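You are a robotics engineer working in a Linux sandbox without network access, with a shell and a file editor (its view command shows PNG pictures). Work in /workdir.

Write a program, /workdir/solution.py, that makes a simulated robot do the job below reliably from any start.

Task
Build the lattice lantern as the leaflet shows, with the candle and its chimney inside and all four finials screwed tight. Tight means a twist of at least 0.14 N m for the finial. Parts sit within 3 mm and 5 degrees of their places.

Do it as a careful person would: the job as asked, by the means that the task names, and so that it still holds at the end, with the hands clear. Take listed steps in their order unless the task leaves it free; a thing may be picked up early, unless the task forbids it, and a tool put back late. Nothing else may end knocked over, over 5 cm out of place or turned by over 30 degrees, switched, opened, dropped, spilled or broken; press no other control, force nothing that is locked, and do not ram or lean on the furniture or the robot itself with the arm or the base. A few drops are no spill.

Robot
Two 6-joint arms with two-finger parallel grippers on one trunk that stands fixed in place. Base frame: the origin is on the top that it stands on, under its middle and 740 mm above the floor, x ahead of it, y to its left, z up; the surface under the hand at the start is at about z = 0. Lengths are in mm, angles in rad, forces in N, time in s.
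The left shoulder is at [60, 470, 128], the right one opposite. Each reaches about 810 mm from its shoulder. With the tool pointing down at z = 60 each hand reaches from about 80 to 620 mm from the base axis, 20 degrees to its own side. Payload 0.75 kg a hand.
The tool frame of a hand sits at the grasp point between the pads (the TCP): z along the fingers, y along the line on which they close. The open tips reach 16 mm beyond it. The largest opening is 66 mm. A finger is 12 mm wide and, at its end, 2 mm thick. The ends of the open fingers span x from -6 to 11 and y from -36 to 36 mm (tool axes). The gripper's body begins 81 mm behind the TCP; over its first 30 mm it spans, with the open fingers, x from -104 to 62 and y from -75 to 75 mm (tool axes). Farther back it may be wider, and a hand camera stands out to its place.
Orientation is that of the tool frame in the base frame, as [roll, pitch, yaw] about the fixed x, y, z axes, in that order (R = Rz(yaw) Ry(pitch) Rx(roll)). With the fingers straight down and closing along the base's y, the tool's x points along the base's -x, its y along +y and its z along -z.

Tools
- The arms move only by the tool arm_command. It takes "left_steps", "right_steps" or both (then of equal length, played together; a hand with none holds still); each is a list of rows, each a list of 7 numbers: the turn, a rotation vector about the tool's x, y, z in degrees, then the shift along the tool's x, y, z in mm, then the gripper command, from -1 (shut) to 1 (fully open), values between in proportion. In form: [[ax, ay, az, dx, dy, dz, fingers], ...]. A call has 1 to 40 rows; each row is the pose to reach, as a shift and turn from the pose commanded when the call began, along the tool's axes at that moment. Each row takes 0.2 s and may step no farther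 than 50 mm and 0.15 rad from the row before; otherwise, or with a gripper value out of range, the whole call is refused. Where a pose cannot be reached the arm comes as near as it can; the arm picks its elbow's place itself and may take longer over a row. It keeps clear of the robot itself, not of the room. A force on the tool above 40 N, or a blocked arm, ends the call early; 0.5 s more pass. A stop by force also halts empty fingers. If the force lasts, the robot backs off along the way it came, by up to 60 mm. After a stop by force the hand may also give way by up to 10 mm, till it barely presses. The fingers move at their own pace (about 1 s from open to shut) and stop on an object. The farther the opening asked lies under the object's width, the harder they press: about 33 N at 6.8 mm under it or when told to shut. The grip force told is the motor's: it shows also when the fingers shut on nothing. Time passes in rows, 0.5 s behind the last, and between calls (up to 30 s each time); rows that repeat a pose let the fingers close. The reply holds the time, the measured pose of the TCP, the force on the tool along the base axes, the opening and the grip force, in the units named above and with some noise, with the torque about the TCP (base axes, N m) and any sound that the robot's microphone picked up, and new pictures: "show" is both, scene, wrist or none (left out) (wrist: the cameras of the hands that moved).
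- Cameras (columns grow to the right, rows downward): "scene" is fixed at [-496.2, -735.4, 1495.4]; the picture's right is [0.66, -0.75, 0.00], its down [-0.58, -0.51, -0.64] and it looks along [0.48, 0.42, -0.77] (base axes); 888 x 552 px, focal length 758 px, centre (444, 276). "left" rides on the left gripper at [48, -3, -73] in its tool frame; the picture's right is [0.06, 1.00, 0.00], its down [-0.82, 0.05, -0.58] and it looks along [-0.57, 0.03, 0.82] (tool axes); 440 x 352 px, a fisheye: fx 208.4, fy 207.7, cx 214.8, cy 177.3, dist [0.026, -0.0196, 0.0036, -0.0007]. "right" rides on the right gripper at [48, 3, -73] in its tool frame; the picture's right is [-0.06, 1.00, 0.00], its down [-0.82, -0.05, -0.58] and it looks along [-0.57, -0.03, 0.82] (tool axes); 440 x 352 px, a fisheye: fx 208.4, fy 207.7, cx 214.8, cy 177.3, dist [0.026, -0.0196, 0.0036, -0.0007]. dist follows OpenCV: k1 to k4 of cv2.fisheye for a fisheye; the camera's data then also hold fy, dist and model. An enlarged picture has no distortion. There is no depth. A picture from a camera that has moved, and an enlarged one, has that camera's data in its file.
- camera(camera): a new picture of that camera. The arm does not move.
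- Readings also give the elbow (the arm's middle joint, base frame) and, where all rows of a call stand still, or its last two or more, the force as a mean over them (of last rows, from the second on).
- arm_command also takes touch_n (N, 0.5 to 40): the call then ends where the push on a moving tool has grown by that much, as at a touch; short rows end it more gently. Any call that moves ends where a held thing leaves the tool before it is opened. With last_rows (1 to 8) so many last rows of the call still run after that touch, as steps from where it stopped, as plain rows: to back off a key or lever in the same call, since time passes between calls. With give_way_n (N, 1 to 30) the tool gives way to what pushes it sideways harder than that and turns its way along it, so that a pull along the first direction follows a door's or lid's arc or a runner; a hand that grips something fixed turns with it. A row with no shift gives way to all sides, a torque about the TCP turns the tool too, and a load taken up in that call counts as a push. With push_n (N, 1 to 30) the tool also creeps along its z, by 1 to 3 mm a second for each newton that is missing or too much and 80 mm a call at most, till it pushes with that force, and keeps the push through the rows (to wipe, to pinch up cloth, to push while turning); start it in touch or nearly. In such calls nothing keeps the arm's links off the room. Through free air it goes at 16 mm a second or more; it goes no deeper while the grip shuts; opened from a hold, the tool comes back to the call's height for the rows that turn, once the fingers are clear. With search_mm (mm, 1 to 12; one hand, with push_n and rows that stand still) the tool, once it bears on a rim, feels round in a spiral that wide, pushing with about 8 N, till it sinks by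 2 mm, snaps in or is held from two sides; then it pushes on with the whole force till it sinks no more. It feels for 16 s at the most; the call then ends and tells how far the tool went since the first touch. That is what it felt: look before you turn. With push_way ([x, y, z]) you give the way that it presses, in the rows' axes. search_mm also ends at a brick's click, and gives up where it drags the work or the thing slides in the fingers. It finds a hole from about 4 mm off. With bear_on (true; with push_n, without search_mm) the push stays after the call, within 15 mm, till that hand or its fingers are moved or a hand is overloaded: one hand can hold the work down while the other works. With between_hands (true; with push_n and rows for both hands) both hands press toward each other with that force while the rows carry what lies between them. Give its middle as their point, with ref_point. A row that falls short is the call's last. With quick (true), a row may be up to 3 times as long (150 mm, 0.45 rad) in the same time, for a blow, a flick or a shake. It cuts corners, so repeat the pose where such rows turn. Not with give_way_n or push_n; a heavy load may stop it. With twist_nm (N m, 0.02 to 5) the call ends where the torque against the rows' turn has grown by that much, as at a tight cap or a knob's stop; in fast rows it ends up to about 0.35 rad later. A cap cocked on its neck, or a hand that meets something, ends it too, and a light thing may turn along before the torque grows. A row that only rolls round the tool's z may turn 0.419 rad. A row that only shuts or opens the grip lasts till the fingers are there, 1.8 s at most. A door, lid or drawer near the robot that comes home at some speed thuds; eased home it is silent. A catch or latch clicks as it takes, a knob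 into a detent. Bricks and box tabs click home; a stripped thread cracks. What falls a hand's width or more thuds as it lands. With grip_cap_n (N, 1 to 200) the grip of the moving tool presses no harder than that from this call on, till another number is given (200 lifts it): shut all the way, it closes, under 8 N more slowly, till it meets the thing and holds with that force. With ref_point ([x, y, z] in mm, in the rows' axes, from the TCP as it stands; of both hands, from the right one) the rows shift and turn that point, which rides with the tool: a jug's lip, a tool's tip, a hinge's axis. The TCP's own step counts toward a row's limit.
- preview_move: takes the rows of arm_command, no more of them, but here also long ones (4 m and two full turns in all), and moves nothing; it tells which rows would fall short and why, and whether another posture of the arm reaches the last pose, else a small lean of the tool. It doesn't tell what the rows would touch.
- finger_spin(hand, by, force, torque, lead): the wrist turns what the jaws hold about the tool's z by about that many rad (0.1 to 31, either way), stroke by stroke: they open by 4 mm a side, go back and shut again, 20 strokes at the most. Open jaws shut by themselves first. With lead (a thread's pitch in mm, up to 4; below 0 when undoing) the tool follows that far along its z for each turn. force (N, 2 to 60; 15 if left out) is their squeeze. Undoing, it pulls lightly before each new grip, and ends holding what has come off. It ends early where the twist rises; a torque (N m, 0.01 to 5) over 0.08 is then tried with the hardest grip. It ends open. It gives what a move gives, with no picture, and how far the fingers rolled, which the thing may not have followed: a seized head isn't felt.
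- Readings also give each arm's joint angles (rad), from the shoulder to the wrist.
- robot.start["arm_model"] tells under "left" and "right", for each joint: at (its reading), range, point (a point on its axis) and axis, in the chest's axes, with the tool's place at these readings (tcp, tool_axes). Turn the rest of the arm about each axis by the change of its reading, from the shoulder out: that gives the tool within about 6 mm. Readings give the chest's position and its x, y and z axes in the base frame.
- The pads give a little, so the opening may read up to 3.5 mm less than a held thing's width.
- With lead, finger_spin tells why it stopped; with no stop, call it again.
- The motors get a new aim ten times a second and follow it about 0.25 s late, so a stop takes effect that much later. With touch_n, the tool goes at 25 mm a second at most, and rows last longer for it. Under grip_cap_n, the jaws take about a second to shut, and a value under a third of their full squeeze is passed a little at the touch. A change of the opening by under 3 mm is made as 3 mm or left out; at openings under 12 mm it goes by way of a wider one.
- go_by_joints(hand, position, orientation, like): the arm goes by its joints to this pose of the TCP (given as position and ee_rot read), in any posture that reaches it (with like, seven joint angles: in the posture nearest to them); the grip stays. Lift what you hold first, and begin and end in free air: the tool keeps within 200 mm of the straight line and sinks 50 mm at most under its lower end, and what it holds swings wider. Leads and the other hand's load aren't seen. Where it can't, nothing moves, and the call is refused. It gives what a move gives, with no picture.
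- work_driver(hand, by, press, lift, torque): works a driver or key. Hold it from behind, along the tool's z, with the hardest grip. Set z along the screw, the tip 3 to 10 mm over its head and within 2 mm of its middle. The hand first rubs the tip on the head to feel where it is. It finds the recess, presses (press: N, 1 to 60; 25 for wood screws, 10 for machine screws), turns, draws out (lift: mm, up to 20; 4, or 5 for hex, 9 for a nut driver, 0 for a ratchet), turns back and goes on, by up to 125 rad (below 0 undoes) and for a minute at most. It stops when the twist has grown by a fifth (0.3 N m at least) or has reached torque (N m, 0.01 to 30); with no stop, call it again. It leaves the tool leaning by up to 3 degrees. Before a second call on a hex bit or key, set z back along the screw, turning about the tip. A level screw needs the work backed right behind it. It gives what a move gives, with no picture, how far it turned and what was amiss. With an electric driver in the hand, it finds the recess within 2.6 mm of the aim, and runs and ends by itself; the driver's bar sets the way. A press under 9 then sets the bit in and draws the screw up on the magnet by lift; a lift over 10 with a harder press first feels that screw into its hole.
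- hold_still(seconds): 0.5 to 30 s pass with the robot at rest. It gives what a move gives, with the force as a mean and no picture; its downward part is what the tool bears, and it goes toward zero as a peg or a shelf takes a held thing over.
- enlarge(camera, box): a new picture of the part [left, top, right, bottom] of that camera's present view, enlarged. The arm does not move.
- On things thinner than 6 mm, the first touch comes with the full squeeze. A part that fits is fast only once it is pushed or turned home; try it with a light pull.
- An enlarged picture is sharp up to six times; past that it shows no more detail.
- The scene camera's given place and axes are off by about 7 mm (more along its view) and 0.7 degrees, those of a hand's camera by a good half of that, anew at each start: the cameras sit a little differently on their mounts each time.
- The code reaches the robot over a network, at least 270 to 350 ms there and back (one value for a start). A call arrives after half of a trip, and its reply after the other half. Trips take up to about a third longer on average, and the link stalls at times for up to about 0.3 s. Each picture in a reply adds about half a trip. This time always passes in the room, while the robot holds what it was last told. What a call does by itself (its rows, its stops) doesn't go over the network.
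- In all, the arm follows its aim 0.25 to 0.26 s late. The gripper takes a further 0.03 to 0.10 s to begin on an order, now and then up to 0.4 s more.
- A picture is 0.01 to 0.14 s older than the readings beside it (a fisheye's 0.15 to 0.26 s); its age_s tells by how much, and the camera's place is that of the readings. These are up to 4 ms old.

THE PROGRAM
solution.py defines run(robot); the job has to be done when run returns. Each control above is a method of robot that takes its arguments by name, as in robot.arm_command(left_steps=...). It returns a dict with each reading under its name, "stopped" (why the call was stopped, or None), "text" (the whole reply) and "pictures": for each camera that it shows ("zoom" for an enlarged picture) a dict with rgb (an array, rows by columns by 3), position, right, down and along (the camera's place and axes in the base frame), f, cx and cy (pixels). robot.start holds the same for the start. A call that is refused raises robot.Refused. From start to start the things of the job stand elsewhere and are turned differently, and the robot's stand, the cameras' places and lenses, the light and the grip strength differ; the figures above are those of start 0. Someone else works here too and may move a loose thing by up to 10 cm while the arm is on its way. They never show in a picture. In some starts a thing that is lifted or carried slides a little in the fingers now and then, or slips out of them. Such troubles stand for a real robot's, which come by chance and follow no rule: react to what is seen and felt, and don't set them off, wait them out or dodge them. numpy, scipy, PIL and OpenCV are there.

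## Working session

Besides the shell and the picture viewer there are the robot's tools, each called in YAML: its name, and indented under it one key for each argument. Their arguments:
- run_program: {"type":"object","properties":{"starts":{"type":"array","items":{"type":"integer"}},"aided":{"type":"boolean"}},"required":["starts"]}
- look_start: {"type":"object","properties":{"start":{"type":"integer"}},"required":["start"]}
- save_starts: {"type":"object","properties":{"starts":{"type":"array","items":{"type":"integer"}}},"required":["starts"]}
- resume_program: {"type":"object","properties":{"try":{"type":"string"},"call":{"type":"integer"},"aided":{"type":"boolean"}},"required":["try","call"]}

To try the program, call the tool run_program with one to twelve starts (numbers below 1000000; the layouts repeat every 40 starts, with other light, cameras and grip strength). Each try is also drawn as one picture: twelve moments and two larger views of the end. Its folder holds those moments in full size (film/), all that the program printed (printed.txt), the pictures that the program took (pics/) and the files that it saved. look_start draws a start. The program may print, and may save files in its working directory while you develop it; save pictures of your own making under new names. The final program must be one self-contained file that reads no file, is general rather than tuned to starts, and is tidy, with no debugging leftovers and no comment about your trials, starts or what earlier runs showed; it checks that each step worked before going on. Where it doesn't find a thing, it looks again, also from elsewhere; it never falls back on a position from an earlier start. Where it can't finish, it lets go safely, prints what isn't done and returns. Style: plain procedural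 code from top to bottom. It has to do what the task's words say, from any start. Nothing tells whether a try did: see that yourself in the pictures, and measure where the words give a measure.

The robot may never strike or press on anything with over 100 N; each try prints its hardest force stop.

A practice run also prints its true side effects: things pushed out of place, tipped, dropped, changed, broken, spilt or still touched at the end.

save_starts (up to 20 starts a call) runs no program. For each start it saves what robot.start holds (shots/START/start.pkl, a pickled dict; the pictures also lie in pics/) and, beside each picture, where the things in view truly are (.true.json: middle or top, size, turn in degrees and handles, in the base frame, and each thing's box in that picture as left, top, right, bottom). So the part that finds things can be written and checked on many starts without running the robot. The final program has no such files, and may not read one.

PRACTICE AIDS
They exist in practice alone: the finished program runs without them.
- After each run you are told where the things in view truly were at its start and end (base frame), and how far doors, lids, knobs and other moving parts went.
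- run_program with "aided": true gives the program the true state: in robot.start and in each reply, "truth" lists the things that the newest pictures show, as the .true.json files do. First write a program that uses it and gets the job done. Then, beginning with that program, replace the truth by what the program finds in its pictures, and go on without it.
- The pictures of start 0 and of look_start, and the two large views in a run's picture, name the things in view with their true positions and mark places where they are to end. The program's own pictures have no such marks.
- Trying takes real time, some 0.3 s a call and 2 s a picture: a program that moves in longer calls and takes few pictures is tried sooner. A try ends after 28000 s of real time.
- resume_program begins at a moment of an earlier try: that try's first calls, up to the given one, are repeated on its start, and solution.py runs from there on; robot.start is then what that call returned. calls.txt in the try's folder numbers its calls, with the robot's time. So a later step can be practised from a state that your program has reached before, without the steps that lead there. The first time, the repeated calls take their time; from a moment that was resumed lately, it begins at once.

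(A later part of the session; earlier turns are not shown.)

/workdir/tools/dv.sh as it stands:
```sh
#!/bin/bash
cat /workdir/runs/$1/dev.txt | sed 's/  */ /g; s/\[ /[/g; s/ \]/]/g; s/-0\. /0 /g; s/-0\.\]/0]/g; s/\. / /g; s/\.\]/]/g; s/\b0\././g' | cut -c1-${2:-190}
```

```bash
cd /workdir && cat src/f_search.py src/g_grasp.py
```

```text
# ---------------------------------------------------------------- finding things

WORK_AREA = np.array([[50.0, -550.0], [570.0, 420.0]])
COUNTS = {"frame": 1, "hood": 1, "post": 4, "cup": 1, "candle": 1, "panel": 4, "chimney": 1, "finial": 4}
RACKS = {"post": ("peg", 55), "panel": ("holder", 45)}
TINTS = {"candle": (1, -1, 0), "finial": (0, 1, -1)}
RESTS = {  # the ways a thing can rest: its lean in degrees, the turn after which it looks the same, steps in that turn
    "base": [(0, 90, 24)], "frame": [(0, 90, 24)], "hood": [(0, 90, 15)], "cup": [(0, 360, 1)],
    "candle": [(0, 360, 1), (90, 180, 18)], "chimney": [(0, 360, 1), (90, 180, 24)],
    "post": [(0, 90, 6), (90, 180, 36)], "panel": [(0, 180, 30)],
    "finial": [(0, 360, 1), (102, 360, 20), (140, 360, 12)]}


def ground(points):
    """The height of the table, or of the board where that lies under the points."""
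    if "board" not in CELL:
        return np.full(len(points), 12.0)
    local = (points[:, :2] - CELL["board"]["T"][:2, 3]) @ CELL["board"]["T"][:2, :2]
    return 12.0 * np.all(np.abs(local) < SHAPES["board"]["corners"].max(0)[:2], 1)


def is_over_lantern(spots):
    return "board" in CELL and np.abs((spots - CELL["base"]["T"][:2, 3]) @ CELL["base"]["T"][:2, :2]).max() < 70


def lantern_top():
    """The height at which a thing lands that falls onto the lantern, as far as that is built."""
    seated = [thing["kind"] for thing in THINGS if "seat" in thing]
    return CELL["base"]["T"][2, 3] + (153 if "frame" in seated else 141 if seated.count("panel") == 4 else 22)


def unexplained(view, known):
    """The pixels that show none of the known things, and are not on the picture's border."""
    free = np.pad(np.ones(view["rgb"].shape[:2], np.uint8)[2:, 2:], 1)
    for thing in known + view["robot"]:
        for body in SHAPES[thing["kind"]]["solids"]:
            points = apply(thing["T"], body["points"][:, :3])
            points = points[apply(inverse(view["T"]), points)[:, 2] > 20]
            if len(points) > 2 and points[:, 2].max() > 14 and thing["kind"] not in ("margin", "unknown"):
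                hull = cv2.convexHull(project(view, points).round().astype(np.int32))
                cv2.polylines(cv2.fillConvexPoly(free, hull, 0), [hull], True, 0, 5)
    return free > 0


def edge_maps(view, glass):
    """For eight directions, how much each pixel speaks for an edge, as an odd number."""
    size = 1 + 2 * max(1, round(1.3 * view["f"] / view["range"]))
    if glass not in view["maps"]:
        maps, floor, (dx, dy) = [], 2.5 + 0.04 * smooth(view["rgb"]).mean(2), gradients(view["rgb"], glass)
        for angle in np.arange(8) * np.pi / 8:
            cos, sin = float(np.cos(angle)), float(np.sin(angle))
            clean = np.maximum(length(dx * sin - dy * cos) - 1.5 * length(dx * cos + dy * sin) - 0.7, 0)
            maps.append(cv2.blur(cv2.dilate(clean / (clean + floor), np.ones((size, size))), (3, 3)))
        clutter = cv2.blur(sum(maps) / 8, (3 * size, 3 * size))
        view["maps"] = {glass: np.array([(100 * (edges - 0.6 * clutter) - 15).astype(np.int8) | 1 for edges in maps])}
    return view["maps"][glass]


def clues(view, kind, known):
    """The edges, and the small patches in the colour of this kind of thing, that no known thing accounts for."""
    free, colour = unexplained(view, known), np.zeros((1, 1), np.float32)
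    if kind in TINTS:
        tint = np.log(smooth(view["rgb"]) + 12) @ np.float32(TINTS[kind])
        tinted = np.float32(free & (tint > np.percentile(np.append(tint[free], 0), 70) + 0.35))
        near, wide = [cv2.blur(tinted, (1 + int(size * view["f"] / view["range"]),) * 2) for size in (24, 90)]
        colour = 0.7 * (near - wide)
    edges = edge_maps(view, kind == "chimney")
    edges *= free
    return edges, colour


def evidence(view, maps, colour, thing, shifts):
    """How much the view speaks for the thing after each of the small shifts, and how much of it is then in sight."""
    eye, middle = view["T"][:3, 3], middle_of(thing)
    points, ways = contour(thing, eye)
    few = np.arange(0, len(points), 1 + len(points) // 100)
    few = few[~hidden(eye, points[few], [thing])]
    pixels = project(view, points[few])
    strides = project(view, points[few] + ways[few]) - pixels
    bins = np.round(np.arctan2(strides[:, 1], strides[:, 0]) * 8 / np.pi).astype(np.int32) % 8
    cells, cell = np.unique(np.round((points[few] - middle) / (50, 50, 20)), axis=0, return_inverse=True)
    anchors = middle + cells[:, None] * (50, 50, 20)
    moved = (project(view, anchors + shifts) - project(view, anchors)).round().astype(np.int32)
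    columns, rows = [np.clip(moved[..., k][cell.ravel()] + pixels[:, k, None].round().astype(np.int32),
                             0, maps.shape[2 - k] - 1) for k in (0, 1)]
    values = maps.take((bins[:, None] * maps.shape[1] + rows) * maps.shape[2] + columns)
    tint = sample(colour, project(view, middle + shifts)[None])[0]
    return [values.sum(0) / (100 * len(few) + 1) + tint, np.count_nonzero(values, 0) / (len(few) + 1)]


def resting_turns(kind):
    return [turn(z=np.radians((k - steps // 2) * period / steps)) @ turn(x=np.radians(lean))
            for lean, period, steps in RESTS[kind] for k in range(steps)]


def search(kind, views, known, centres, turns, pitch):
    """Poses of a thing that rests near one of the centres in one of the turns, the likeliest first."""
    grid = np.mgrid[-12 * pitch:12.5 * pitch:pitch, -12 * pitch:12.5 * pitch:pitch, 0:13:6].reshape(3, -1).T
    aloft = is_over_lantern(centres)
    known = [thing for thing in known if not aloft or thing["kind"] == kind]
    maps, found = [clues(view, kind, known) for view in views], []
    for centre, R in product(centres, turns):
        centred = pose(-middle_of({"kind": kind, "T": R})) @ R
        low = apply(centred, SHAPES[kind]["corners"]).min(0)
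        levels = [ground(grid[:, :2] + centre + low[:2] * corner) for corner in CORNERS]
        shifts = grid[aloft | (grid[:, 2] >= np.min(levels, 0)) & (grid[:, 2] <= np.max(levels, 0))]
        middle = (*centre, (lantern_top() if aloft else 0) - low[2])
        thing = {"kind": kind, "T": pose(middle) @ centred}
        total = np.zeros((2, len(shifts)))
        for view, (edges, colour) in zip(views, maps):
            if length(view["focus"][:2] - centre) < 230 and inside(view, project(view, middle), -60):
                total += evidence(view, edges, colour, thing, shifts)
        scores = total[0] / (total[1] + 1)
        for _ in range(2):
            best = scores.argmax()
            found.append({"kind": kind, "T": pose(shifts[best]) @ thing["T"], "score": scores[best]})
            scores[length(shifts - shifts[best]) < 18] = -9
    return sorted(found, key=lambda guess: -guess["score"])


def distinct(guesses, count, apart):
    """The first few guesses that lie apart from all earlier ones."""
    chosen = []
    for guess in guesses:
        if len(chosen) < count and all(length(middle_of(guess) - middle_of(other)) > apart for other in chosen):
            chosen.append(guess)
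    return chosen


def patches(area, size):
    """The middles of squares of that size that cover the area."""
    xs, ys = [along([low], [high], (high - low) / np.ceil((high - low) / size))[:, 0]
              for low, high in np.transpose(area)]
    return [(x, y) for y in ys for x in xs]


def unsure(views):
    """Leave the views the small error that calibration does not take away."""
    return [freedom([view], [0.4] * 3 + [0.0015] * 3, view["focus"]) for view in views]


def refit(views, targets, frees, reaches, left_out=None):
    """Fit the targets among all known things, and leave the views where they were believed to be."""
    support = fit(views, targets, all_but(left_out), frees + unsure(views), reaches)
    for view in views:
        view["T"] = view["believed"]
    return support


def cast_about(views, targets, members, spread, about, axes=None):
    """Fit things that have moved farther than expected, from many poses round the believed one."""
    believed, basis, results = [member["T"] for member in members], freedom(members, spread, about, axes)["basis"], []
    random = np.random.default_rng(CELL["calls"])
    for count in range(30):
        step = basis @ random.normal(size=basis.shape[1]) * min(1, count / 5)
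        displace(members, about, step)
        free = freedom(members, np.divide(spread, 2.5), about + step[:3], axes)
        results.append((refit(views, targets, [free], (12, 4, 1.5)), [member["T"] for member in members]))
        for member, T in zip(members, believed):
            member["T"] = T
        if results[-1][0] > 0.68:
            break
    support, poses = max(results, key=lambda result: result[0])
    for member, T in zip(members, poses):
        member.update(T=T, support=support)


def pin_down(guess, views):
    """The best fitting pose close to a guess, also among poses that lean over an edge."""
    kind, centre, random = guess["kind"], middle_of(guess), np.random.default_rng(CELL["calls"])
    views = [view for view in views if inside(view, project(view, centre), -20)]
    turns = resting_turns(kind) + [pose(axes=guess["T"][:3, :3])]
    if np.ptp(ground(around(guess, 8))) > 0 or is_over_lantern(centre[:2]):
        most = 0.9 if kind == "finial" else 0.45
        turns += [turn(*np.eye(3)[k % 2] * random.uniform(-most, most)) @ turns[random.integers(len(turns))]
                  for k in range(5 * len(turns) + 60)]
    guesses = search(kind, views, all_but(guess), [centre[:2]], turns, 1.2)[:5]
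    for thing in guesses:
        free = freedom([thing], [1.5, 1.5, 1.5, 0.04, 0.04, 0.08], middle_of(thing))
        refit(views, [thing], [free], (3, 2, 1.5), guess)
    return max(guesses, key=lambda thing: thing["support"])


def end_for_end(thing):
    return thing["T"] @ shift(z=SHAPES[thing["kind"]]["corners"][:, 2].max()) @ turn(x=np.pi)


def inspect(guess):
    """Look at a guess closely from several sides; on a lying candle, also for the end that has the wick."""
    hand, views = "left" if middle_of(guess)[1] > 0 else "right", []
    park(OTHER[hand])
    for _ in range(2):
        watch(hand, middle_of(guess), [ARMS[OTHER[hand]]["joints"]], (280, 420), (0.8, 1.5), views)
        views += snap(hand, around(guess, 30))
    views += snap("scene", around(guess, 30))
    thing = pin_down(guess, views)
    if thing["kind"] == "candle" and lean_of(thing["T"]) > 1:
        wicks = [{"kind": "wick", "T": T, "candle": T} for T in (thing["T"], end_for_end(thing))]
        for wick in wicks:
            fit(views, [wick], [thing], [freedom([wick], [0.7, 0.7, 0, 0, 0, 0])], (2,))
        thing["T"] = max(wicks, key=lambda wick: wick["support"])["candle"]
    return thing


def missing(kind):
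    return COUNTS[kind] - sum(thing["kind"] == kind for thing in THINGS)


def has_room(thing):
    others = [other for other in THINGS if other["kind"] in RESTS]
    return (gap([thing], bodies(others)) > -4 and gap([thing], bodies([ROOM])) > -10
            and all(length(middle_of(thing) - middle_of(other)) > 14 for other in others))


def is_sure(thing):
    return thing["support"] > (0.33 if thing["kind"] == "chimney" else 0.42)


def find_rack(kind, views):
    """Posts and panels stand in rows of four: take the run of places, through one of the guesses, that fits best."""
    (stand, pitch), runs = RACKS[kind], []
    guesses = search(kind, views, THINGS, patches(WORK_AREA, 100), resting_turns(kind)[:RESTS[kind][0][2]], 4)
    for guess in [pin_down(guess, views) for guess in distinct(guesses, 5, 35)]:
        row = [{"kind": kind, "T": pose(k * pitch * CELL["board"]["T"][:3, 1]) @ guess["T"]} for k in range(-3, 4)]
        frees = [freedom([thing], [1, 1, 1, 0.01, 0.01, 0.03], middle_of(thing)) for thing in row]
        supports = [refit(views, [thing], [free], (3, 2, 1.5)) for thing, free in zip(row, frees)]
        runs += [(np.mean(supports[k:k + 4]), row[k:k + 4]) for k in range(4)]
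    support, row = max(runs, key=lambda run: run[0])
    for thing in row if support > 0.4 else ():
        THINGS.extend([thing, {"kind": stand, "T": thing["T"]}])


def identify(kind, views, area):
    """Add to the known things those of a kind that the views show within the area."""
    guesses = search(kind, views, THINGS, patches(area, 100), resting_turns(kind), 4)
    for guess in distinct(guesses, missing(kind) + 3, 22):
        if not missing(kind) or guess["score"] < (0.22 if kind in TINTS else 0.1):
            break
        thing = pin_down(guess, views)
        if kind in TINTS or (thing["support"] > 0.28 and has_room(thing)):
            thing = inspect(thing)
            if is_sure(thing) and has_room(thing):
                THINGS.append(thing)


def find_fixture(kind, views, xs, ys):
    """Find the board or the leaflet by its outline, from guesses at these distances from the base."""
    guesses = [{"kind": kind, "T": shift(*CELL["base"]["T"][:2, 3] + (x, y)), "support": 0} for x in xs for y in ys]
    for guess in guesses:
        if fit(views, [guess], THINGS, [freedom([guess], [18, 18, 0, 0, 0, 0.04])], (38, 10, 3)) > 0.4:
            break
    CELL[kind] = max(guesses, key=lambda guess: guess["support"])
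    THINGS.append(CELL[kind])


def look_down(hand, target):
    obstacles = bodies(THINGS)
    choices = [joints for joints in viewpoints(hand, target, (330, 420), (0.9, 1.5), 1500)
               if gap(moving_parts(hand, joints), obstacles) >= 30]
    travel(hand, min(choices, key=lambda joints: abs(joints[5]) + abs(joints[3]) + 3 * tool_pose(hand, joints)[2, 2],
                     default=ARMS[hand]["joints"]))


def find_base():
    for hand in HANDS:
        look_down(hand, (340, 0, 0))
        for view in snap(hand, block(200, 500, -160, 160, 0, 100)):
            centres = patches([[200, -200], [500, 200]], 100)
            guesses = distinct(search("base", [view], [], centres, resting_turns("base"), 4), 3, 12)
            for base in guesses:
                fit([view], [base], [], [freedom([base], [4, 4, 10, 0.04, 0.04, 0.04])], (22, 8, 3, 2))
            base = max(guesses, key=lambda guess: guess["support"])
            if base["support"] > 0.45:
                CELL["base"] = {"kind": "base", "T": shift(*base["T"][:2, 3], 12) @ turn(z=yaw_of(base["T"]))}
                return
        park(hand)
    raise Setback("the lantern's base is not to be seen")


def survey(area):
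    """Pictures of an area, from the fixed camera and from the hands."""
    park_both()
    views = [view for x, y in patches(area, 270) for view in snap("scene", square(140, 30, x, y))]
    for x, y in patches(area, 200):
        hand = "left" if y > 0 else "right"
        park(OTHER[hand])
        look_down(hand, (x, y, 30))
        views += snap(hand, square(110, 40, x, y))
    return views


def look_for(kinds, areas):
    """Search one area after the other, with the hands kept high, till no thing of these kinds is missing."""
    park_both()
    THINGS[:] = all_but(UNKNOWN) + [UNKNOWN]
    try:
        for area in areas:
            views = survey(area) if any(map(missing, kinds)) else []
            if "board" not in CELL:
                find_fixture("board", views, (-20, -80, 40), (0, -60, 60))
                find_fixture("leaflet", views, (205, 170, 240), (-115, -70, -160))
            for kind in kinds:
                if kind in RACKS and missing(kind) == 4:
                    find_rack(kind, views)
                if missing(kind):
                    identify(kind, views, area)
    finally:
        THINGS[:] = all_but(UNKNOWN)


def find_again(thing):
    """Search for a thing that has been moved or has fallen: near its last place and on the lantern, then everywhere."""
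    if "seat" in thing:
        del thing.pop("seat")["part"]
    THINGS[:] = all_but(thing)
    last, lantern = np.clip(middle_of(thing)[:2], WORK_AREA[0] + 100, WORK_AREA[1] - 100), CELL["base"]["T"][:2, 3]
    areas = [(last - 130, last + 130), (lantern - 70, lantern + 70)]
    look_for([thing["kind"]], (areas if length(last - lantern) > 100 else areas[::-1]) + [WORK_AREA])


# ---------------------------------------------------------------- choosing grasps

HOME = np.array([283.0, 2.0])  # where the hands reach all corners of the lantern from straight above
PAD = np.array([3.0, 0.0, 10.0])  # the middle of the fingertips, in the tool frame
LIFT = 45.0
FAILED = []  # poses of the tool at which a move has broken off


def pinches(width, spots, tilts, twists=(0,)):
    """Poses of the tool in a part's own axes: the pads at a spot, the hand tilted from the part's top by so many
    degrees and, over a part that lies, twisted about the vertical."""
    return [{"width": width, "tilt": tilt, "merit": -0.04 * abs(tilt - 15) - 0.15 * abs(twist),
             "grip": pose(spot) @ turn(x=np.radians(twist)) @ turn(y=np.pi + np.radians(tilt)) @ pose(-PAD)}
            for spot, tilt, twist in product(spots, tilts, twists)]


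PARTS = {  # the grip force, the equal turns round the part's axis, the lean in degrees from which it rights itself
    kind: {"squeeze": squeeze, "turns": turns, "rocks": rocks, "pinches": ways}
    for kind, squeeze, turns, rocks, ways in (
        ("rod", 33, 24, 0, pinches(5, [(0, 0, 142)], range(-20, 31, 10))),
        ("free spot", 0, 24, 0, pinches(0, [(0, 0, 6)], range(-40, 41, 20))),
        ("cup", 20, 24, 0, pinches(60, [(0, 0, 12)], range(-30, 41, 10))),
        ("candle", 25, 24, 8, pinches(32, [(0, 0, 49)], range(-110, 111, 10)) + pinches(32, [(0, 0, 20)], [70, 90, 110])
         + pinches(32, [(0, 0, 20)], [-70, -90, -110])
         + pinches(60, [(8, y, 30) for y in (0, -7, 7)], [55, 70, 90, 110, 125], [90, -90])),
        ("chimney", 22, 24, 0, pinches(52, [(0, 0, 92)], range(-110, 111, 10))),
        ("post", 33, 4, 0, pinches(22, [(0, 0, 115)], [-90, *range(-65, 66, 5), 90])),
        ("post foot", 0, 4, 0, pinches(22, [(0, 0, 76)], range(-10, 21, 5))),
        ("panel", 33, 2, 0, pinches(5, [(x, 0, 112) for x in (0, -25, 25)], range(-90, 91, 10))),
        ("frame", 33, 4, 0, pinches(30, [(0, 52, 7.5), (0, -52, 7.5)], range(-30, 31, 10))),
        ("hood", 25, 4, 0, pinches(23, [(0, 0, 42)], range(-30, 41, 10))),
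        ("finial", 33, 24, 24, pinches(21, [(-3, 0, 9)], [0]) + pinches(21, [(1, 0, 9)], [30, 60, 70])
         + pinches(21, [(-1, 0, 9)], [-30, -60, -70]) + pinches(21, [(0, 0, 6)], [100, 130, 160, -100, -130, -160])
         + pinches(25, [(0, 0, 6)], [70, 100, 130, -70, -100, -130], [25, -25])
         + pinches(30, [(0, 0, 13)], [70, 100, 130, -70, -100, -130], [55, -55])
         + pinches(30, [(0, y, 13) for y in (0, -4, 4)], [95, -95], [90, 72, -72])))}


def solids_of(things):
    """The solids of the things: with the table and the board, and without."""
    return bodies(things), bodies([thing for thing in things if thing["kind"] not in ("room", "board")])


def surroundings(*left_out):
    return solids_of(all_but(*left_out))


def merit(hand, tool, heights, opening, solids):
    """How good it is to move the hand straight up or down through these heights above the pose tool."""
    postures = [reach(hand, shift(z=height) @ tool) for height in heights] if abs(tool[2, 1]) < 0.3 else [None]
    if any(joints is None for joints in postures) or np.ptp(postures, axis=0).max() > 1.2:
        return -np.inf
    room = 20.0
    for joints in postures:
        parts = arm_parts(hand, joints, opening)
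        room = min(gap(parts[1:3], solids[0], room), gap(parts[3:], solids[1], room) + 3)
        if room < 4 or gap(parts[3:], solids[0], 0) < 0:
            return -np.inf
    if room < 20 and gap([dict(parts[2], T=shift(z=z) @ parts[2]["T"]) for z in (30, 60, 90)], solids[1], 4) < 4:
        return -np.inf
    failures = sum(length(difference(tool, T) * (1, 1, 1, 60, 60, 60)) < 25 for T in FAILED)
    return 12 * np.log(room / 20) + min(map(comfort, postures)) - 100 * tool[2, 1] ** 2 - 6 * failures


def best_turn(way, grip, T, heights, spare, solids):
    """Of the poses in which a thing at T looks the same, the one that suits the grip best, with its merit."""
    turns = PARTS[way["thing"]["kind"]]["turns"]
    level = np.arctan2(T[2, 1], T[2, 0]) if turns > 4 else 0
    poses = [T @ turn(z=level + 2 * np.pi * k / turns) for k in range(turns)]
    merits = [merit(way["hand"], S @ grip, heights, min(66, way["width"] + spare), solids) for S in poses]
    return max(merits), poses[np.argmax(merits)]


def ranked(plans):
    return sorted([plan for plan in plans if plan["merit"] > -np.inf], key=lambda plan: -plan["merit"])


def best_of(plans):
    if not plans:
        raise Setback("no hand can take the part as it lies")
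    return plans[0]


def takings(thing, solids, tilts=(0, 180), hands=HANDS):
    """The ways to take a thing where it is, the best first. Lying posts and chimneys have no upper end."""
    kind, poses, found = thing["kind"], [thing["T"]], []
    if kind in ("post", "chimney") and lean_of(thing["T"]) > 1:
        poses.append(end_for_end(thing))
    for hand, pinch, T in product(hands, PARTS[kind]["pinches"], poses):
        if tilts[0] <= abs(pinch["tilt"]) <= tilts[1]:
            way = dict(pinch, hand=hand, thing=thing)
            worth, start = best_turn(way, pinch["grip"], T, (0, LIFT / 2, LIFT), 14, solids)
            found.append(dict(way, merit=pinch["merit"] + worth, start=start))
    return ranked(found)


def moves(ways, goal, solids, hover=LIFT, drops=(0,), rocks=0):
    """The ways that also serve to lower the thing to goal from hover mm above, and let it go some drop higher."""
    found = []
    for way, drop in product(ways, drops):
        lean = np.clip(np.radians(abs(way["tilt"]) - 38) - lean_of(goal), 0, np.radians(rocks))
        rock = turn(y=-np.sign(way["tilt"]) * lean)
        raised = shift(z=way["width"] / 2 * np.sin(lean) * (1 + lean_of(goal)))
        worth, end = best_turn(way, rock @ way["grip"], raised @ goal, np.linspace(drop, hover, 4), 8, solids)
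        found.append(dict(way, merit=way["merit"] + worth - 0.4 * drop, end=end @ rock, drop=drop))
    return ranked(found)


def free_spots(thing, radius, solids, hands):
    """Level places out of the lantern's way with room for a thing, those at the easiest reach of the hands first."""
    spots, random = [], np.random.default_rng(CELL["calls"])
    for x, y in random.uniform((105, -480), (470, 380), (500, 2)):
        levels = ground(np.array(square(radius + 12, 0, x, y)))
        if np.ptp(levels) == 0 and np.abs((x, y) - HOME).max() > 115 + radius:
            T = shift(x, y, levels[0])
            if gap([{"kind": "finial", "T": T}], solids[1], radius + 25) >= radius + 25:
                spots.append(T)
    return sorted(spots, key=lambda T: max(abs(length((T - SHOULDERS[hand])[:2, 3]) - 380) for hand in hands))


def moves_aside(thing, hands, lying=False):
    """Ways to stand or lay a thing on a free spot from which one of the hands can take it on."""
    kind, solids, found = thing["kind"], surroundings(thing), []
    ways, corners = takings(thing, solids, (0, 180 if lying else 90)), SHAPES[kind]["corners"]
    ways = [way for hand in HANDS for way in [way for way in ways if way["hand"] == hand][:5]]
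    lean = turn(y=np.radians(RESTS[kind][int(lying)][0]))
    rest = pose(-middle_of({"kind": kind, "T": lean}) * (1, 1, 0) - UP * apply(lean, corners)[:, 2].min()) @ lean
    for hand in hands if ways else ():
        shared = [hand] if any(way["hand"] == hand for way in ways) else HANDS
        for count, spot in enumerate(free_spots(thing, length(apply(rest, corners)[:, :2]).max(), solids, shared)[:80]):
            if count < 12 or not found:
                goal = spot @ turn(z=np.arctan2(*(SHOULDERS[hand] - spot)[1::-1, 3]) + 0.5 * (count % 3 - 1)) @ rest
                for onward in takings({"kind": kind, "T": goal}, solids, (60, 60) if lying else (0, 0), [hand])[:1]:
                    found += [dict(plan, merit=plan["merit"] + onward["merit"])
                              for plan in moves(ways, goal, solids, rocks=PARTS[kind]["rocks"])]
    return ranked(found)


def nudges(thing):
    """Ways to push a thing that cannot be pinched where it lies to a place where it can."""
    solids, everything, found = surroundings(thing), surroundings(), []
    corners, middle = apply(thing["T"], SHAPES[thing["kind"]]["corners"]), middle_of(thing) * (1, 1, 0)
    for distance in (22, 45, 75):
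        for way in [turn(z=k * np.pi / 6)[:3, 0] for k in range(12)] if not found else ():
            track = [dict(thing, T=pose(gone * way) @ thing["T"]) for gone in np.linspace(0, distance, 6)]
            if gap(track, solids[0]) < gap([thing], solids[0], 0) - 2 or not (onward := takings(track[-1], solids)):
                continue
            for run_up, height in product((13, 24), corners[:, 2].min() + np.array([9, 15])):
                spot = middle + (((corners - middle) @ way).min() - run_up) * way + height * UP
                for plan in takings({"kind": "free spot", "T": pose(spot)}, everything):
                    path = [pose(gone * way) @ plan["start"] for gone in np.linspace(0, distance + run_up - 7, 5)]
                    worth = min(merit(plan["hand"], T @ plan["grip"], (0, LIFT), 14, solids) for T in path)
                    found.append(dict(plan, thing=thing, merit=worth + onward[0]["merit"] - 0.3 * (run_up + height),
                                      end=path[-1], pushed=track[-1]["T"]))
    return ranked(found)
```

```bash
cd /workdir && cat src/h_handle.py
```

```text
# ---------------------------------------------------------------- taking things and putting them in place

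# The places of the parts on the base, in the leaflet's order. A part is brought to "hover" mm over its place, meets
# its guide at "entry" mm, and is well started "depth" mm farther down.
SEATS = [{"kind": kind, "T": T, "entry": entry, "depth": depth, "hover": hover}
         for kind, entry, depth, hover, places in (
    ("cup", 4, 4, 130, [shift(z=22)]), ("candle", 8, 8, 90, [shift(z=26)]), ("chimney", 14, 9, 85, [shift(z=26)]),
    ("post", 146, 26, 162, [shift(x, y, 16) for y in (-52, 52) for x in (52, -52)]),
    ("panel", 119, 9, 155, [turn(z=k * np.pi / 2) @ shift(0, -52, 22) for k in (0, 1, 3, 2)]),
    ("frame", 21, 9, 38, [shift(z=141)]), ("finial", 9, 4.5, 26, [shift(x, y, 153) for x, y in RODS]),
    ("hood", 6, 6, 50, [shift(z=147)])) for T in places]
GUIDES = {"candle": "cup", "chimney": "cup", "panel": "post", "hood": "frame"}


def miss(hand, T, point):
    """How far a point (tool frame) is from where it would be with the tool at T."""
    return difference(T @ pose(point), tool_pose(hand) @ pose(point))


def steer(hand, T, point, within, tries=5):
    for _ in range(tries):
        if length(miss(hand, T, point) * (1, 1, 0.2, 20, 20, 40)) < within:
            break
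        servo(hand, T, point)


def squeeze(plan):
    set_fingers(plan["hand"], 0, PARTS[plan["thing"]["kind"]]["squeeze"])
    if not min(plan["width"] - 4.5, 0.55 * plan["width"]) < ARMS[plan["hand"]]["width"] < plan["width"] + 4:
        raise Setback(f"the fingers missed the {plan['thing']['kind']}")


def close_in(hand, tool):
    """Lower the open fingers to the pose tool."""
    move_straight(hand, shift(z=18) @ tool)
    steer(hand, shift(z=16) @ tool, PAD, 1.5, 3)
    move_straight(hand, shift(z=1) @ tool, 6)
    steer(hand, tool, PAD, 0.7, 3)


def grasp(plan):
    hand, thing = plan["hand"], plan["thing"]
    arm, kind = ARMS[hand], thing["kind"]
    park(OTHER[hand])
    thing["T"] = plan["start"]
    travel(hand, posture(hand, shift(z=LIFT) @ thing["T"] @ plan["grip"]), min(66.0, plan["width"] + 14.0))
    spread = [2, 2, 0.5, 0.015, 0.015, 0.04] if lean_of(thing["T"]) < 0.1 else [2, 2, 1, 0.04, 0.04, 0.05]
    refit(look_at(around(thing, 15), (hand, "scene")), [thing], [freedom([thing], spread)], (7, 2.5, 1.5))
    if thing["support"] < 0.3 or not (is_sure(thing) or "checked" in thing or kind == "rod"):
        raise Setback(f"the {kind} is not where it was")
    close_in(hand, thing["T"] @ plan["grip"])
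    squeeze(plan)
    arm.update(held=thing, grasp=inverse(tool_pose(hand)) @ thing["T"])
    plan["start"] = thing["T"]


def rise(hand, height):
    """Go straight up by that height, or by as much of it as is in reach."""
    while height > 10 and reach(hand, shift(z=height) @ tool_pose(hand), 0.05) is None:
        height -= 10
    move_straight(hand, shift(z=height) @ tool_pose(hand), 8)


def let_go(plan, height=LIFT):
    arm = ARMS[plan["hand"]]
    arm["held"] = None
    relax(plan["hand"])
    set_fingers(plan["hand"], arm["opening"] or max(plan["width"], arm["width"]) + 8)
    rise(plan["hand"], height)


def set_down(plan, T):
    """Bring the held thing to the pose T on the table or in its rack."""
    hand, over = plan["hand"], LIFT if plan["thing"]["kind"] == "post" else 22
    tool = shift(z=2.5 if lean_of(T) > 1 else 0) @ T @ inverse(ARMS[hand]["grasp"])
    travel(hand, posture(hand, shift(z=LIFT) @ tool))
    for _ in range(6):
        move_straight(hand, shift(z=over) @ tool, 8)
        steer(hand, shift(z=over - 2) @ tool, ARMS[hand]["grasp"][:3, 3], 1, 3)
        move_straight(hand, tool, 3)
        if miss(hand, tool, PAD)[2] > -10:
            break
    steer(hand, tool, PAD, 0.3, 1)


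def nudge(plan):
    hand, tool = plan["hand"], plan["start"] @ plan["grip"]
    park(OTHER[hand])
    travel(hand, posture(hand, shift(z=LIFT) @ tool), 13.0)
    close_in(hand, tool)
    move_straight(hand, plan["end"] @ plan["grip"], 3)
    plan["thing"]["T"] = plan["pushed"]


def check_place(hand, thing):
    """Look how a thing has come to rest under the hand, and search for it where it is not there."""
    found = pin_down(thing, look_at(around(thing, 35), (hand, "scene")))
    thing.update(T=found["T"], checked=True)
    if not is_sure(found) or (thing["kind"] == "candle" and lean_of(thing["T"]) > 1):
        rise(hand, 100)
        find_again(thing)


def locate(views, thing, spread, about=None, axes=None):
    """Fit the lantern and then a thing at it to the same views, so that the one is known closely against the other."""
    base = CELL["base"]
    lantern = [base] + [other for other in all_but(thing) if "seat" in other]
    marks = [base] + [other for other in lantern if other["kind"] in GUIDES.values()]
    if refit(views, marks, [freedom(lantern, [1.5, 1.5, 0, 0, 0, 0.015])], (6,)) < 0.43:
        whole = lantern + [thing] if "seat" in thing else lantern
        cast_about(look_at(around(base, 60), CAMERAS), marks, whole, [15, 15, 0, 0, 0, 0.12], base["T"][:3, 3])
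    frees = ([freedom(lantern, [1, 1, 0, 0, 0, 0.01])] + unsure(views)
             + [freedom([mark], [0.15, 0.15, 0, 0.001, 0.001, 0.004]) for mark in marks[1:]])
    fit(views, marks, THINGS, frees, (2.5,))
    free = freedom([thing], spread, about, axes)
    fit(views, [thing], THINGS, [free], (4 * max(spread), 2.5))
    fit(views, [thing] + marks, THINGS, [free] + frees, (1.5,))


def measure(hand, seat, slip):
    """Find where the held thing lies in the fingers, and where the lantern is."""
    thing, tool = ARMS[hand]["held"], tool_pose(hand)
    mouth = ball(apply(place_of(seat), (0, 0, seat["entry"] - 10)), 45)
    views = look_at(np.vstack([around(thing, 12), mouth]), CAMERAS)
    spread, pivot = np.array([1, 0.4, 1, 0.008, 0.025, 0.008]), (apply(tool, PAD), tool[:3, :3])
    locate(views, thing, slip * spread, *pivot)
    if not is_sure(thing) or thing["kind"] == "panel":  # the edges of a panel's rails are easily taken for each other
        cast_about(views, [thing], [thing], [4, 1, 4, 0.03, 0.06 if is_sure(thing) else 0.25, 0.03], *pivot)
        locate(views, thing, spread, *pivot)
    if thing["support"] < 0.3:
        raise Setback(f"the {thing['kind']} is not to be made out in the fingers")
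    ARMS[hand]["grasp"] = inverse(tool) @ thing["T"]


def place_of(seat):
    """Where a part belongs, given the play of the parts that guide it."""
    T = CELL["base"]["T"] @ seat["T"]
    guides = [thing for thing in THINGS if "seat" in thing and thing["kind"] == GUIDES.get(seat["kind"])
              and length(difference(thing["T"], T)[:2]) < 60]
    tops = [apply(guide["T"] - CELL["base"]["T"] @ guide["seat"]["T"], UP * SHAPES[guide["kind"]]["corners"].max(0))
            for guide in guides]
    return shift(*np.mean(tops, 0)[:2]) @ T if guides else T


def tool_over(hand, seat, height):
    return place_of(seat) @ shift(z=height) @ inverse(ARMS[hand]["grasp"])


def height_over(thing, seat):
    return thing["T"][2, 3] - place_of(seat)[2, 3]


def has_entered(thing, seat):
    return (height_over(thing, seat) < seat["entry"] - seat["depth"] / 2 and lean_of(thing["T"]) < 0.09
            and length(difference(thing["T"], place_of(seat))[:2]) < 6)


def sway(hand, T, sizes):
    """Press towards T while the hand sways to and fro through it, in ever new directions."""
    command = commands_for(hand, [posture(hand, T)])[0]
    k = np.arange(24)[:, None]
    directions = np.cos(0.3 * k - np.pi / 2 * np.arange(6))
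    swings = np.sin(np.pi * k / 23) * np.cos([1.0, 1.0, 0, 0.9, 0.9, 0.7] * k) * directions
    send(hand, [nudged(command, swing * sizes) for swing in swings])


def enter(hand, seat, drop):
    """Start the held thing into its seat, and look whether it has gone in or has only moved in the fingers."""
    arm, thing, entry, depth = ARMS[hand], ARMS[hand]["held"], seat["entry"], seat["depth"]
    for _ in range(8):
        if gap(arm_parts(hand, posture(hand, tool_over(hand, seat, drop)))[2:], surroundings(thing)[0]) < -3:
            raise Setback(f"the {thing['kind']} has moved too far in the fingers")
        move_straight(hand, tool_over(hand, seat, entry + 7), 8)
        measure(hand, seat, 1)
        foot = arm["grasp"][:3, 3]
        steer(hand, tool_over(hand, seat, entry + 3), foot, 0.6)
        for height in entry - np.minimum([0, 2, 4, 9, *np.arange(9, max(10, depth), 4)], depth):
            if height_over(thing, seat) > max(height, entry - 0.75 * depth):
                servo(hand, tool_over(hand, seat, max(height, height_over(thing, seat) - 4)), foot, 0.8)
        for size in (2, 3):
            if not has_entered(thing, seat):
                goal = tool_over(hand, seat, min(entry, height_over(thing, seat)) - 6)
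                twist = 0.09 if seat["kind"] == "chimney" else 0.01
                sway(hand, shift(*0.5 * miss(hand, goal, foot)[:2]) @ goal, np.array([size, size, 0, 0, 0, twist]))
        measure(hand, seat, 2)
        if has_entered(thing, seat):
            return
        move_straight(hand, shift(z=entry + 14 - height_over(thing, seat)) @ tool_pose(hand), 8)
    raise Setback(f"the {seat['kind']} does not go in")


def push_home(hand, seat, drop):
    arm, kind = ARMS[hand], seat["kind"]
    if height_over(arm["held"], seat) > drop + 30:
        set_fingers(hand, 0, 4)
        while height_over(arm["held"], seat) > drop + 12:
            before = height_over(arm["held"], seat)
            move_straight(hand, tool_over(hand, seat, max(drop + 8, before - 30)), 5)
            if height_over(arm["held"], seat) > before - 2:
                raise Setback(f"the {kind} sticks")
    move_straight(hand, tool_over(hand, seat, drop - 1), 4)
    if not drop and height_over(arm["held"], seat) > 1:
        sway(hand, tool_over(hand, seat, -2), np.array([1.5, 1.5, 0, 0.015, 0.015, 0.04]))


def jog(seat):
    """Shake a post low down between half open fingers, so that it drops from the rim into its pocket."""
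    post, foot = seat["part"], {"kind": "post foot", "T": place_of(seat) @ shift(z=6)}
    plan = best_of(takings(foot, surroundings(post)))
    hand, grip = plan["hand"], inverse(place_of(seat)) @ plan["start"] @ plan["grip"]
    seat["hand"] = hand
    park(OTHER[hand])
    travel(hand, posture(hand, shift(z=80) @ place_of(seat) @ grip), 36)
    locate(look_at(around(post, 30), (hand, "scene")), post, [1, 1, 1, 0.01, 0.01, 0.03], middle_of(post))
    tool, corners = place_of(seat) @ grip, [(0, 0), (4, 4), (-4, -4), (0, 0), (4, -4), (-4, 4), (0, 0)]
    close_in(hand, tool)
    set_fingers(hand, 25)
    spots = [spot for a, b in zip(corners, corners[1:]) for spot in np.linspace(a, b, 7)]
    follow(hand, [posture(hand, shift(*spot) @ tool) for spot in spots])
    set_fingers(hand, 36)
    rise(hand, 70)


def roll(hand, angle, stride, **options):
    """Roll the wrist to that angle."""
    by = angle - ARMS[hand]["joints"][5]
    angles = np.linspace(0, by, 2 + int(abs(by) / stride))[1:]
    send(hand, [ARMS[hand]["command"] @ turn(z=a) for a in angles], **options)


def run_down(hand, gently):
    """Roll the wrist on by one stroke. Tells whether the finial stops it by coming snug."""
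    try:
        roll(hand, 2.75, 0.047 if gently else 0.14, twist_nm=0.1 if gently else 0.14)
    except Setback:
        if ARMS[hand]["width"] < 15:
            raise
        return True
    return False


def tighten(hand, twist):
    """Roll the wrist on by small steps. Tells whether three readings in a row show that twist on average."""
    arm, twists = ARMS[hand], [0.0, 0.0]
    for _ in range(20):
        send(hand, [arm["command"] @ turn(z=np.clip(0.3 * (twist + 0.07 - twists[-1]), 0, 0.035))] * 3)
        twists.append(arm["twist"])
        if np.mean(twists[-3:]) > twist:
            return True
    return False


def take_hold_anew(plan, angle, height, offset):
    """Roll the open hand back to that angle, look at the finial, and grip it offset mm off the wrist's axis."""
    hand, seat, finial = plan["hand"], plan["seat"], plan["thing"]
    set_fingers(hand, 34)
    if ARMS[hand]["adrift"]:
        fix_command(hand)
    if tool_pose(hand)[2, 3] < place_of(seat)[2, 3] + 17.2:
        rise(hand, 8)
    roll(hand, angle, 0.4)
    finial["T"] = place_of(seat) @ shift(z=height)
    locate(look_at(ball(finial["T"][:3, 3], 60), (hand, "scene")), finial, [0.3, 0.3, 1.5, 0, 0, 0])
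    upright = turn(z=np.arctan2(*tool_pose(hand)[1::-1, 0])) @ turn(x=np.pi)
    steer(hand, pose(apply(place_of(seat), (0, 0, 19.6))) @ upright, (offset, 0, 12), 0.6, 4)
    squeeze(plan)


def screw(plan):
    """Run a finial down on the wrist's axis, then tighten it in the middle of the pads, where it cannot roll out.
    The twist to be read leaves room for the wrist's own friction over the 0.14 N m that count as tight."""
    hand, seat = plan["hand"], plan["seat"]
    ARMS[hand]["held"] = None
    relax(hand)
    park(OTHER[hand])
    for stroke in range(12):
        snug = run_down(hand, stroke > 5 or height_over(plan["thing"], seat) < 1.5)
        seat["tight"] = False
        if snug:
            take_hold_anew(plan, (ARMS[hand]["joints"][5] + 2.9) % np.pi - 2.9, 0, PAD[0])
            seat["tight"] = tighten(hand, 0.22 if "jaws slip" in seat else 0.25)
            if seat["tight"]:
                return
            seat["jaws slip"] = True
        take_hold_anew(plan, -2.8, max(0, 4 - 0.7 * stroke), 0.7)
    raise Setback("the finial does not get tight")


def insert(plan):
    """Take a part to its seat, or take hold again of one that is not yet home."""
    hand, thing, seat = plan["hand"], plan["thing"], plan["seat"]
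    seat["T"] = seat["T"] @ inverse(place_of(seat)) @ plan["end"]
    grasp(plan)
    if "part" not in seat:
        rise(hand, LIFT)
        postures = [posture(hand, tool_over(hand, seat, z)) for z in (seat["entry"], plan["drop"], seat["hover"])]
        travel(hand, postures[-1])
        watch(OTHER[hand], apply(place_of(seat), (0, 0, seat["entry"] + 5)), postures)
        measure(hand, seat, 2.5)
        if length(difference(thing["T"], place_of(seat))[:2]) > 4:
            move_straight(hand, tool_over(hand, seat, seat["hover"] - 5), 8)
        enter(hand, seat, plan["drop"])
        seat["part"], thing["seat"] = thing, seat
    if seat["kind"] == "finial":
        screw(plan)
    else:
        push_home(hand, seat, plan["drop"])
    let_go(plan, LIFT if seat["entry"] > 100 else max(LIFT, seat["hover"]))


def is_seated(seat, hand):
    """Look whether the part that the hand has let go sits in its seat."""
    thing = seat["part"]
    if ARMS[OTHER[hand]]["parked"]:
        watch(OTHER[hand], apply(place_of(seat), (0, 0, seat["entry"] + 5)), [ARMS[hand]["joints"]])
    views, results = look_at(around(thing, 30), CAMERAS), []
    for offset in (shift(z=2), inverse(place_of(seat)) @ thing["T"]):
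        thing["T"] = place_of(seat) @ offset
        locate(views, thing, [1, 1, 3, 0.015, 0.015, 0.06], middle_of(thing))
        results.append((thing["support"], inverse(place_of(seat)) @ thing["T"]))
    support, offset = max(results, key=lambda result: result[0])
    thing.update(T=place_of(seat) @ offset, support=support)
    if not is_sure(thing):
        cast_about(views, [thing], [thing], [5, 5, 5, 0.15, 0.15, 0.1], middle_of(thing))
    offset, period = inverse(place_of(seat)) @ thing["T"], 2 * np.pi / PARTS[seat["kind"]]["turns"]
    twisted = period > 1 and abs((yaw_of(offset) + period / 2) % period - period / 2) > 0.06
    aside = length(middle_of(dict(thing, T=offset))[:2])
    if thing["support"] < 0.3:
        find_again(thing)
    elif aside < 2.7 and offset[2, 3] < 1.8 and lean_of(offset) < 0.045 and not twisted:
        return seat.get("tight", seat["kind"] != "finial")
    elif seat["kind"] not in ("post", "panel", "frame", "finial") or not (has_entered(thing, seat) or "tight" in seat):
        del thing["seat"], seat["part"]
    return False
```

```bash
cd /workdir && cat src/i_job.py
```

```text
# ---------------------------------------------------------------- the job

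MOVABLE = ("cup", "candle", "chimney", "hood", "finial")


def loose_things(*kinds):
    return [thing for thing in THINGS if thing["kind"] in kinds and "seat" not in thing]


def look_afresh(*kinds):
    THINGS[:] = all_but(*loose_things(*kinds))
    look_for(kinds, [WORK_AREA])


def plans_for(seat):
    """Ways to get on with a seat: a move straight to it or, failing that, to a spot from where it can go on."""
    kind, goal = seat["kind"], place_of(seat)
    tilts = (0, {"finial": 0, "panel": 90}.get(kind, 70))
    if "part" in seat:
        period = 2 * np.pi / PARTS[kind]["turns"]
        return [dict(way, seat=seat, drop=0,
                     end=goal @ turn(z=round(yaw_of(inverse(goal) @ way["start"]) / period) * period))
                for way in takings(seat["part"], surroundings(seat["part"]), tilts)]
    hands = [hand for hand in HANDS if SIDE[hand] * seat["T"][1, 3] > -10]
    loose = sorted(loose_things(kind), key=lambda thing: -SIDE[hands[0]] * thing["T"][1, 3])
    drops = (0, 10, 20, 30) if kind in ("post", "panel") else (0,)
    plans = ranked([dict(plan, seat=seat) for thing in loose for solids in [surroundings(thing)]
                    for plan in moves(takings(thing, solids, tilts), goal, solids, seat["hover"], drops)])
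    for thing in loose if kind != "panel" else ():
        plans = plans or moves_aside(thing, hands) or plans_to_free(thing)
    return plans


def plans_to_free(thing):
    """Ways to move a thing to any open place; else to move away a neighbour that hinders that; else to push it free."""
    if takings(thing, surroundings(thing)):
        return moves_aside(thing, HANDS) or (moves_aside(thing, HANDS, True) if lean_of(thing["T"]) > 1 else [])
    for other in loose_things(*MOVABLE):
        if takings(thing, surroundings(thing, other)) and (plans := moves_aside(other, HANDS, lean_of(other["T"]) > 1)):
            return plans
    return nudges(thing)


def carry_out(plans):
    plan = CELL["under way"] = best_of(plans)
    if "seat" in plan:
        plan["seat"]["hand"] = plan["hand"]
        insert(plan)
    elif "pushed" in plan:
        nudge(plan)
        let_go(plan)
    else:
        grasp(plan)
        rise(plan["hand"], LIFT)
        set_down(plan, plan["end"])
        let_go(plan)
    del CELL["under way"]
    if "seat" not in plan:
        check_place(plan["hand"], plan["thing"])


def recover():
    """After a move that broke off: put back what is still held, draw back, and find out where the part is."""
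    if "under way" not in CELL:
        return
    plan = CELL["under way"]
    hand, thing, seat = plan["hand"], plan["thing"], plan.get("seat")
    if ARMS[hand]["adrift"]:
        fix_command(hand)
    held = ARMS[hand]["held"] and ARMS[hand]["width"] > plan["width"] / 2 and thing["kind"] != "rod"
    FAILED.append(plan["end" if held else "start"] @ plan["grip"])
    over = seat and length(difference(thing["T"], place_of(seat))[:2]) < 10
    if over and (not held or has_entered(thing, seat)):
        seat["part"], thing["seat"] = thing, seat
    if held and "seat" not in thing:
        set_down(plan, plan["start"])
    del CELL["under way"]
    let_go(plan, 130 if "seat" in thing and seat["T"][2, 3] + seat["entry"] < 100 else LIFT)
    if "seat" not in thing and thing["kind"] != "rod":
        check_place(hand, thing)


def persist(step, tries):
    """Repeat a step till it reports that it is done. Where a hand has met something, look what has been moved."""
    for _ in range(tries):
        try:
            recover()
            if CELL.pop("bumped", False) and "board" in CELL:
                look_afresh("frame", *MOVABLE)
            if step():
                return
        except (Setback, CELL["robot"].Refused) as setback:
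            print(f"Trying again: {setback}.")
    raise Setback("it did not work in many tries")


def fill(seat):
    """One move towards filling a seat. Tells whether it is filled."""
    if "part" in seat and is_seated(seat, seat["hand"]):
        return True
    if "part" in seat and seat["kind"] == "post":
        jog(seat)
    elif plans := plans_for(seat):
        carry_out(plans)
    else:
        look_afresh(seat["kind"])
    return False


def in_the_way(thing):
    """Whether a thing lies where the lantern is to stand, or could not be taken beside it."""
    built = {"kind": "lantern" if thing["kind"] in ("finial", "hood") else "base", "T": shift(*HOME, 12)}
    fixtures = [other for other in THINGS if other["kind"] not in RESTS]
    return gap([thing], bodies([built])) < 12 or not takings(thing, solids_of(fixtures + [built]))


def pull_towards(goal):
    """Pull the base by one of its rods, where that brings it nearer to the goal and square. Tells whether it did."""
    base, finials = CELL["base"], loose_things("finial")
    solids, pulls = surroundings(base, *finials)[1], [(base["T"], None)]
    for (x, y), angle in product(RODS, np.radians([0, -22, 22, -45, 45])):
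        way = apply(turn(z=angle), unit((x, y, 0)))
        for distance in range(5, 35 if angle else 100, 5):
            T = base["T"] @ pose((x, y, 0) + distance * way) @ turn(z=distance * np.sin(angle) / 225) @ shift(-x, -y)
            if gap([dict(base, T=T)], solids) < min(7, gap([base], solids)):
                break
            pulls.append((T, shift(x, y)))

    def cost(T, corner):
        crowding = sum(max(0, 95 - np.abs(apply(inverse(T), middle_of(finial))).max()) for finial in finials)
        effort = 0 if corner is None else 1.5 + 0.3 * CELL["pulls"] ** 2
        return length(T[:2, 3] - goal) ** 2 / 30 + 500 * yaw_of(T) ** 2 + crowding ** 2 / 14 + effort

    T, corner = min(pulls, key=lambda option: cost(*option))
    if corner is not None:
        pull({"kind": "rod", "T": base["T"] @ corner}, shift(*((T - base["T"]) @ corner)[:2, 3]))
    return corner is not None


def draw_near():
    """One move towards having the base where both hands reach all of it. Tells whether it is there."""
    base, blockers = CELL["base"], [thing for thing in loose_things(*MOVABLE) if in_the_way(thing)]
    for thing in blockers:
        if plans := plans_to_free(thing):
            carry_out(plans)
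            return False
    for thing in blockers:
        thing["waits"] = thing.get("waits", 0) + 1
        if thing["waits"] < 4 and takings(thing, surroundings(thing, base)):
            pull_towards(base["T"][:2, 3] + 45 * unit((base["T"] - thing["T"])[:2, 3]))
            return False
    return not pull_towards(HOME)


def pull(rod, motion):
    plan = CELL["under way"] = best_of(takings(rod, surroundings()))
    base, hand, before = CELL["base"], plan["hand"], rod["T"]
    grasp(plan)
    move_straight(hand, shift(z=2) @ motion @ tool_pose(hand), 4)
    let_go(plan)
    del CELL["under way"]
    CELL["pulls"] += 1
    base["T"] = shift(*(rod["T"] - before)[:2, 3]) @ base["T"]
    free = freedom([base], [3, 3, 0, 0, 0, 0.1], rod["T"][:3, 3])
    views = look_at(around(base, 25), (hand, "scene"))
    if refit(views, [base], [free], (25, 8, 3, 1.5)) < 0.4:
        cast_about(views, [base], [base], [15, 15, 0, 0, 0, 0.12], base["T"][:3, 3])


def begin(robot):
    pictures = robot.start["pictures"]
    CELL.update(robot=robot, calls=-1, pulls=0, cameras=CAMERAS, lenses=pictures, scene=camera_pose(pictures["scene"]))
    for hand in HANDS:
        ARMS[hand] = {"stand": SHOULDERS[hand], "zero": np.zeros(6), "held": None, "opening": 66.0,
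                      "adrift": True, "parked": False}
    take_readings(robot.start)
    for hand, arm in ARMS.items():
        arm["mount"] = arm["given mount"] = inverse(arm["read"]) @ camera_pose(pictures[hand])
    THINGS[:] = [ROOM, MARGIN, UNKNOWN]


def get_bearings():
    park_both()
    find_base()
    calibrate()
    THINGS.append(CELL["base"])
    return True


def take_stock():
    """Find the parts. Finials that are hidden now can wait till the board is clearer."""
    look_for(COUNTS, [WORK_AREA])
    return not any(missing(kind) for kind in COUNTS if kind != "finial")


def withdraw():
    park_both()
    return True


def release(hand):
    """The last resort: lower what the hand holds onto whatever is under it, and open the fingers."""
    thing = ARMS[hand]["held"]
    with suppress(Setback, CELL["robot"].Refused):
        while thing and gap(moving_parts(hand), surroundings(thing)[0]) > 4:
            move_straight(hand, shift(z=-gap(moving_parts(hand), surroundings(thing)[0])) @ tool_pose(hand), 4)
    ARMS[hand]["held"] = None
    with suppress(Setback, CELL["robot"].Refused):
        set_fingers(hand, 66)


def run(robot):
    begin(robot)
    steps = [("finding the base", get_bearings, 3), ("finding the parts", take_stock, 3),
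             ("drawing the base near", draw_near, 20)]
    steps += [(seat["kind"], partial(fill, seat), 16) for seat in SEATS]
    try:
        while steps:
            persist(*steps[0][1:])
            del steps[0]
        print("The lantern is built and its finials are tight.")
    except Setback as setback:
        print(f"Giving up: {setback}. Not done: {', '.join(step[0] for step in steps)}.")
    try:
        persist(withdraw, 4)
    except Setback:
        print("The hands could not be taken back to their rest.")
        for hand in HANDS:
            release(hand)
```

```bash
cd /workdir && for d in runs/034_start*; do echo "== $d"; cat $d/printed.txt | cut -c1-170; done; cat tools/ev.sh
```

```text
== runs/034_start170
The lantern is built and its finials are tight.
== runs/034_start171
Trying again: stopped in row 6 (right hand): the held thing left the tool; the commanded pose is now the measured one.
Trying again: stopped in row 6 (left hand): the held thing left the tool; the commanded pose is now the measured one.
The lantern is built and its finials are tight.
== runs/034_start172
Trying again: the cup is not where it was.
The lantern is built and its finials are tight.
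== runs/034_start173
The lantern is built and its finials are tight.
== runs/034_start174
Trying again: stopped in row 8 (left hand): the force on the tool passed its limit at 40 N (the readings are from after the stop); the commanded pose is now the measured 
Trying again: the panel is not where it was.
The lantern is built and its finials are tight.
== runs/034_start175
Trying again: the finial is not where it was.
Trying again: stopped in row 6 (left hand): the held thing left the tool; the commanded pose is now the measured one.
Trying again: stopped in row 7 (right hand): the held thing left the tool; the commanded pose is now the measured one.
The lantern is built and its finials are tight.
== runs/034_start176
Trying again: the cup is not where it was.
Trying again: stopped in row 8 (right hand): the held thing left the tool; the commanded pose is now the measured one.
Trying again: stopped in row 16 (left hand): the held thing left the tool; the commanded pose is now the measured one.
The lantern is built and its finials are tight.
== runs/034_start177
Trying again: stopped in row 6 (right hand): the held thing left the tool; the commanded pose is now the measured one.
Trying again: stopped in row 10 (left hand): the held thing left the tool; the commanded pose is now the measured one.
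The lantern is built and its finials are tight.
== runs/034_start178
Trying again: the hood is not where it was.
The lantern is built and its finials are tight.
== runs/034_start179
Trying again: stopped in row 8 (right hand): the held thing left the tool; the commanded pose is now the measured one.
The lantern is built and its finials are tight.
== runs/034_start180
The lantern is built and its finials are tight.
== runs/034_start181
The lantern is built and its finials are tight.
#!/bin/bash
# tools/ev.sh RUN FROM TO [pattern]
/workdir/tools/dv.sh $1 ${W:-140} | sed 's/np.float64//g; s/lead \[[^]]*\]//; s/\(\.[0-9][0-9]\)[0-9]\+/\1/g' | awk -v a=$2 -v b=$3 '$1>=a && $1<=b' | grep -E "${4:-SURVEY|PIN|PLAN|CAST|RESULT|SETBACK|BASE|JOG|SOUND}" | uniq -f1
```

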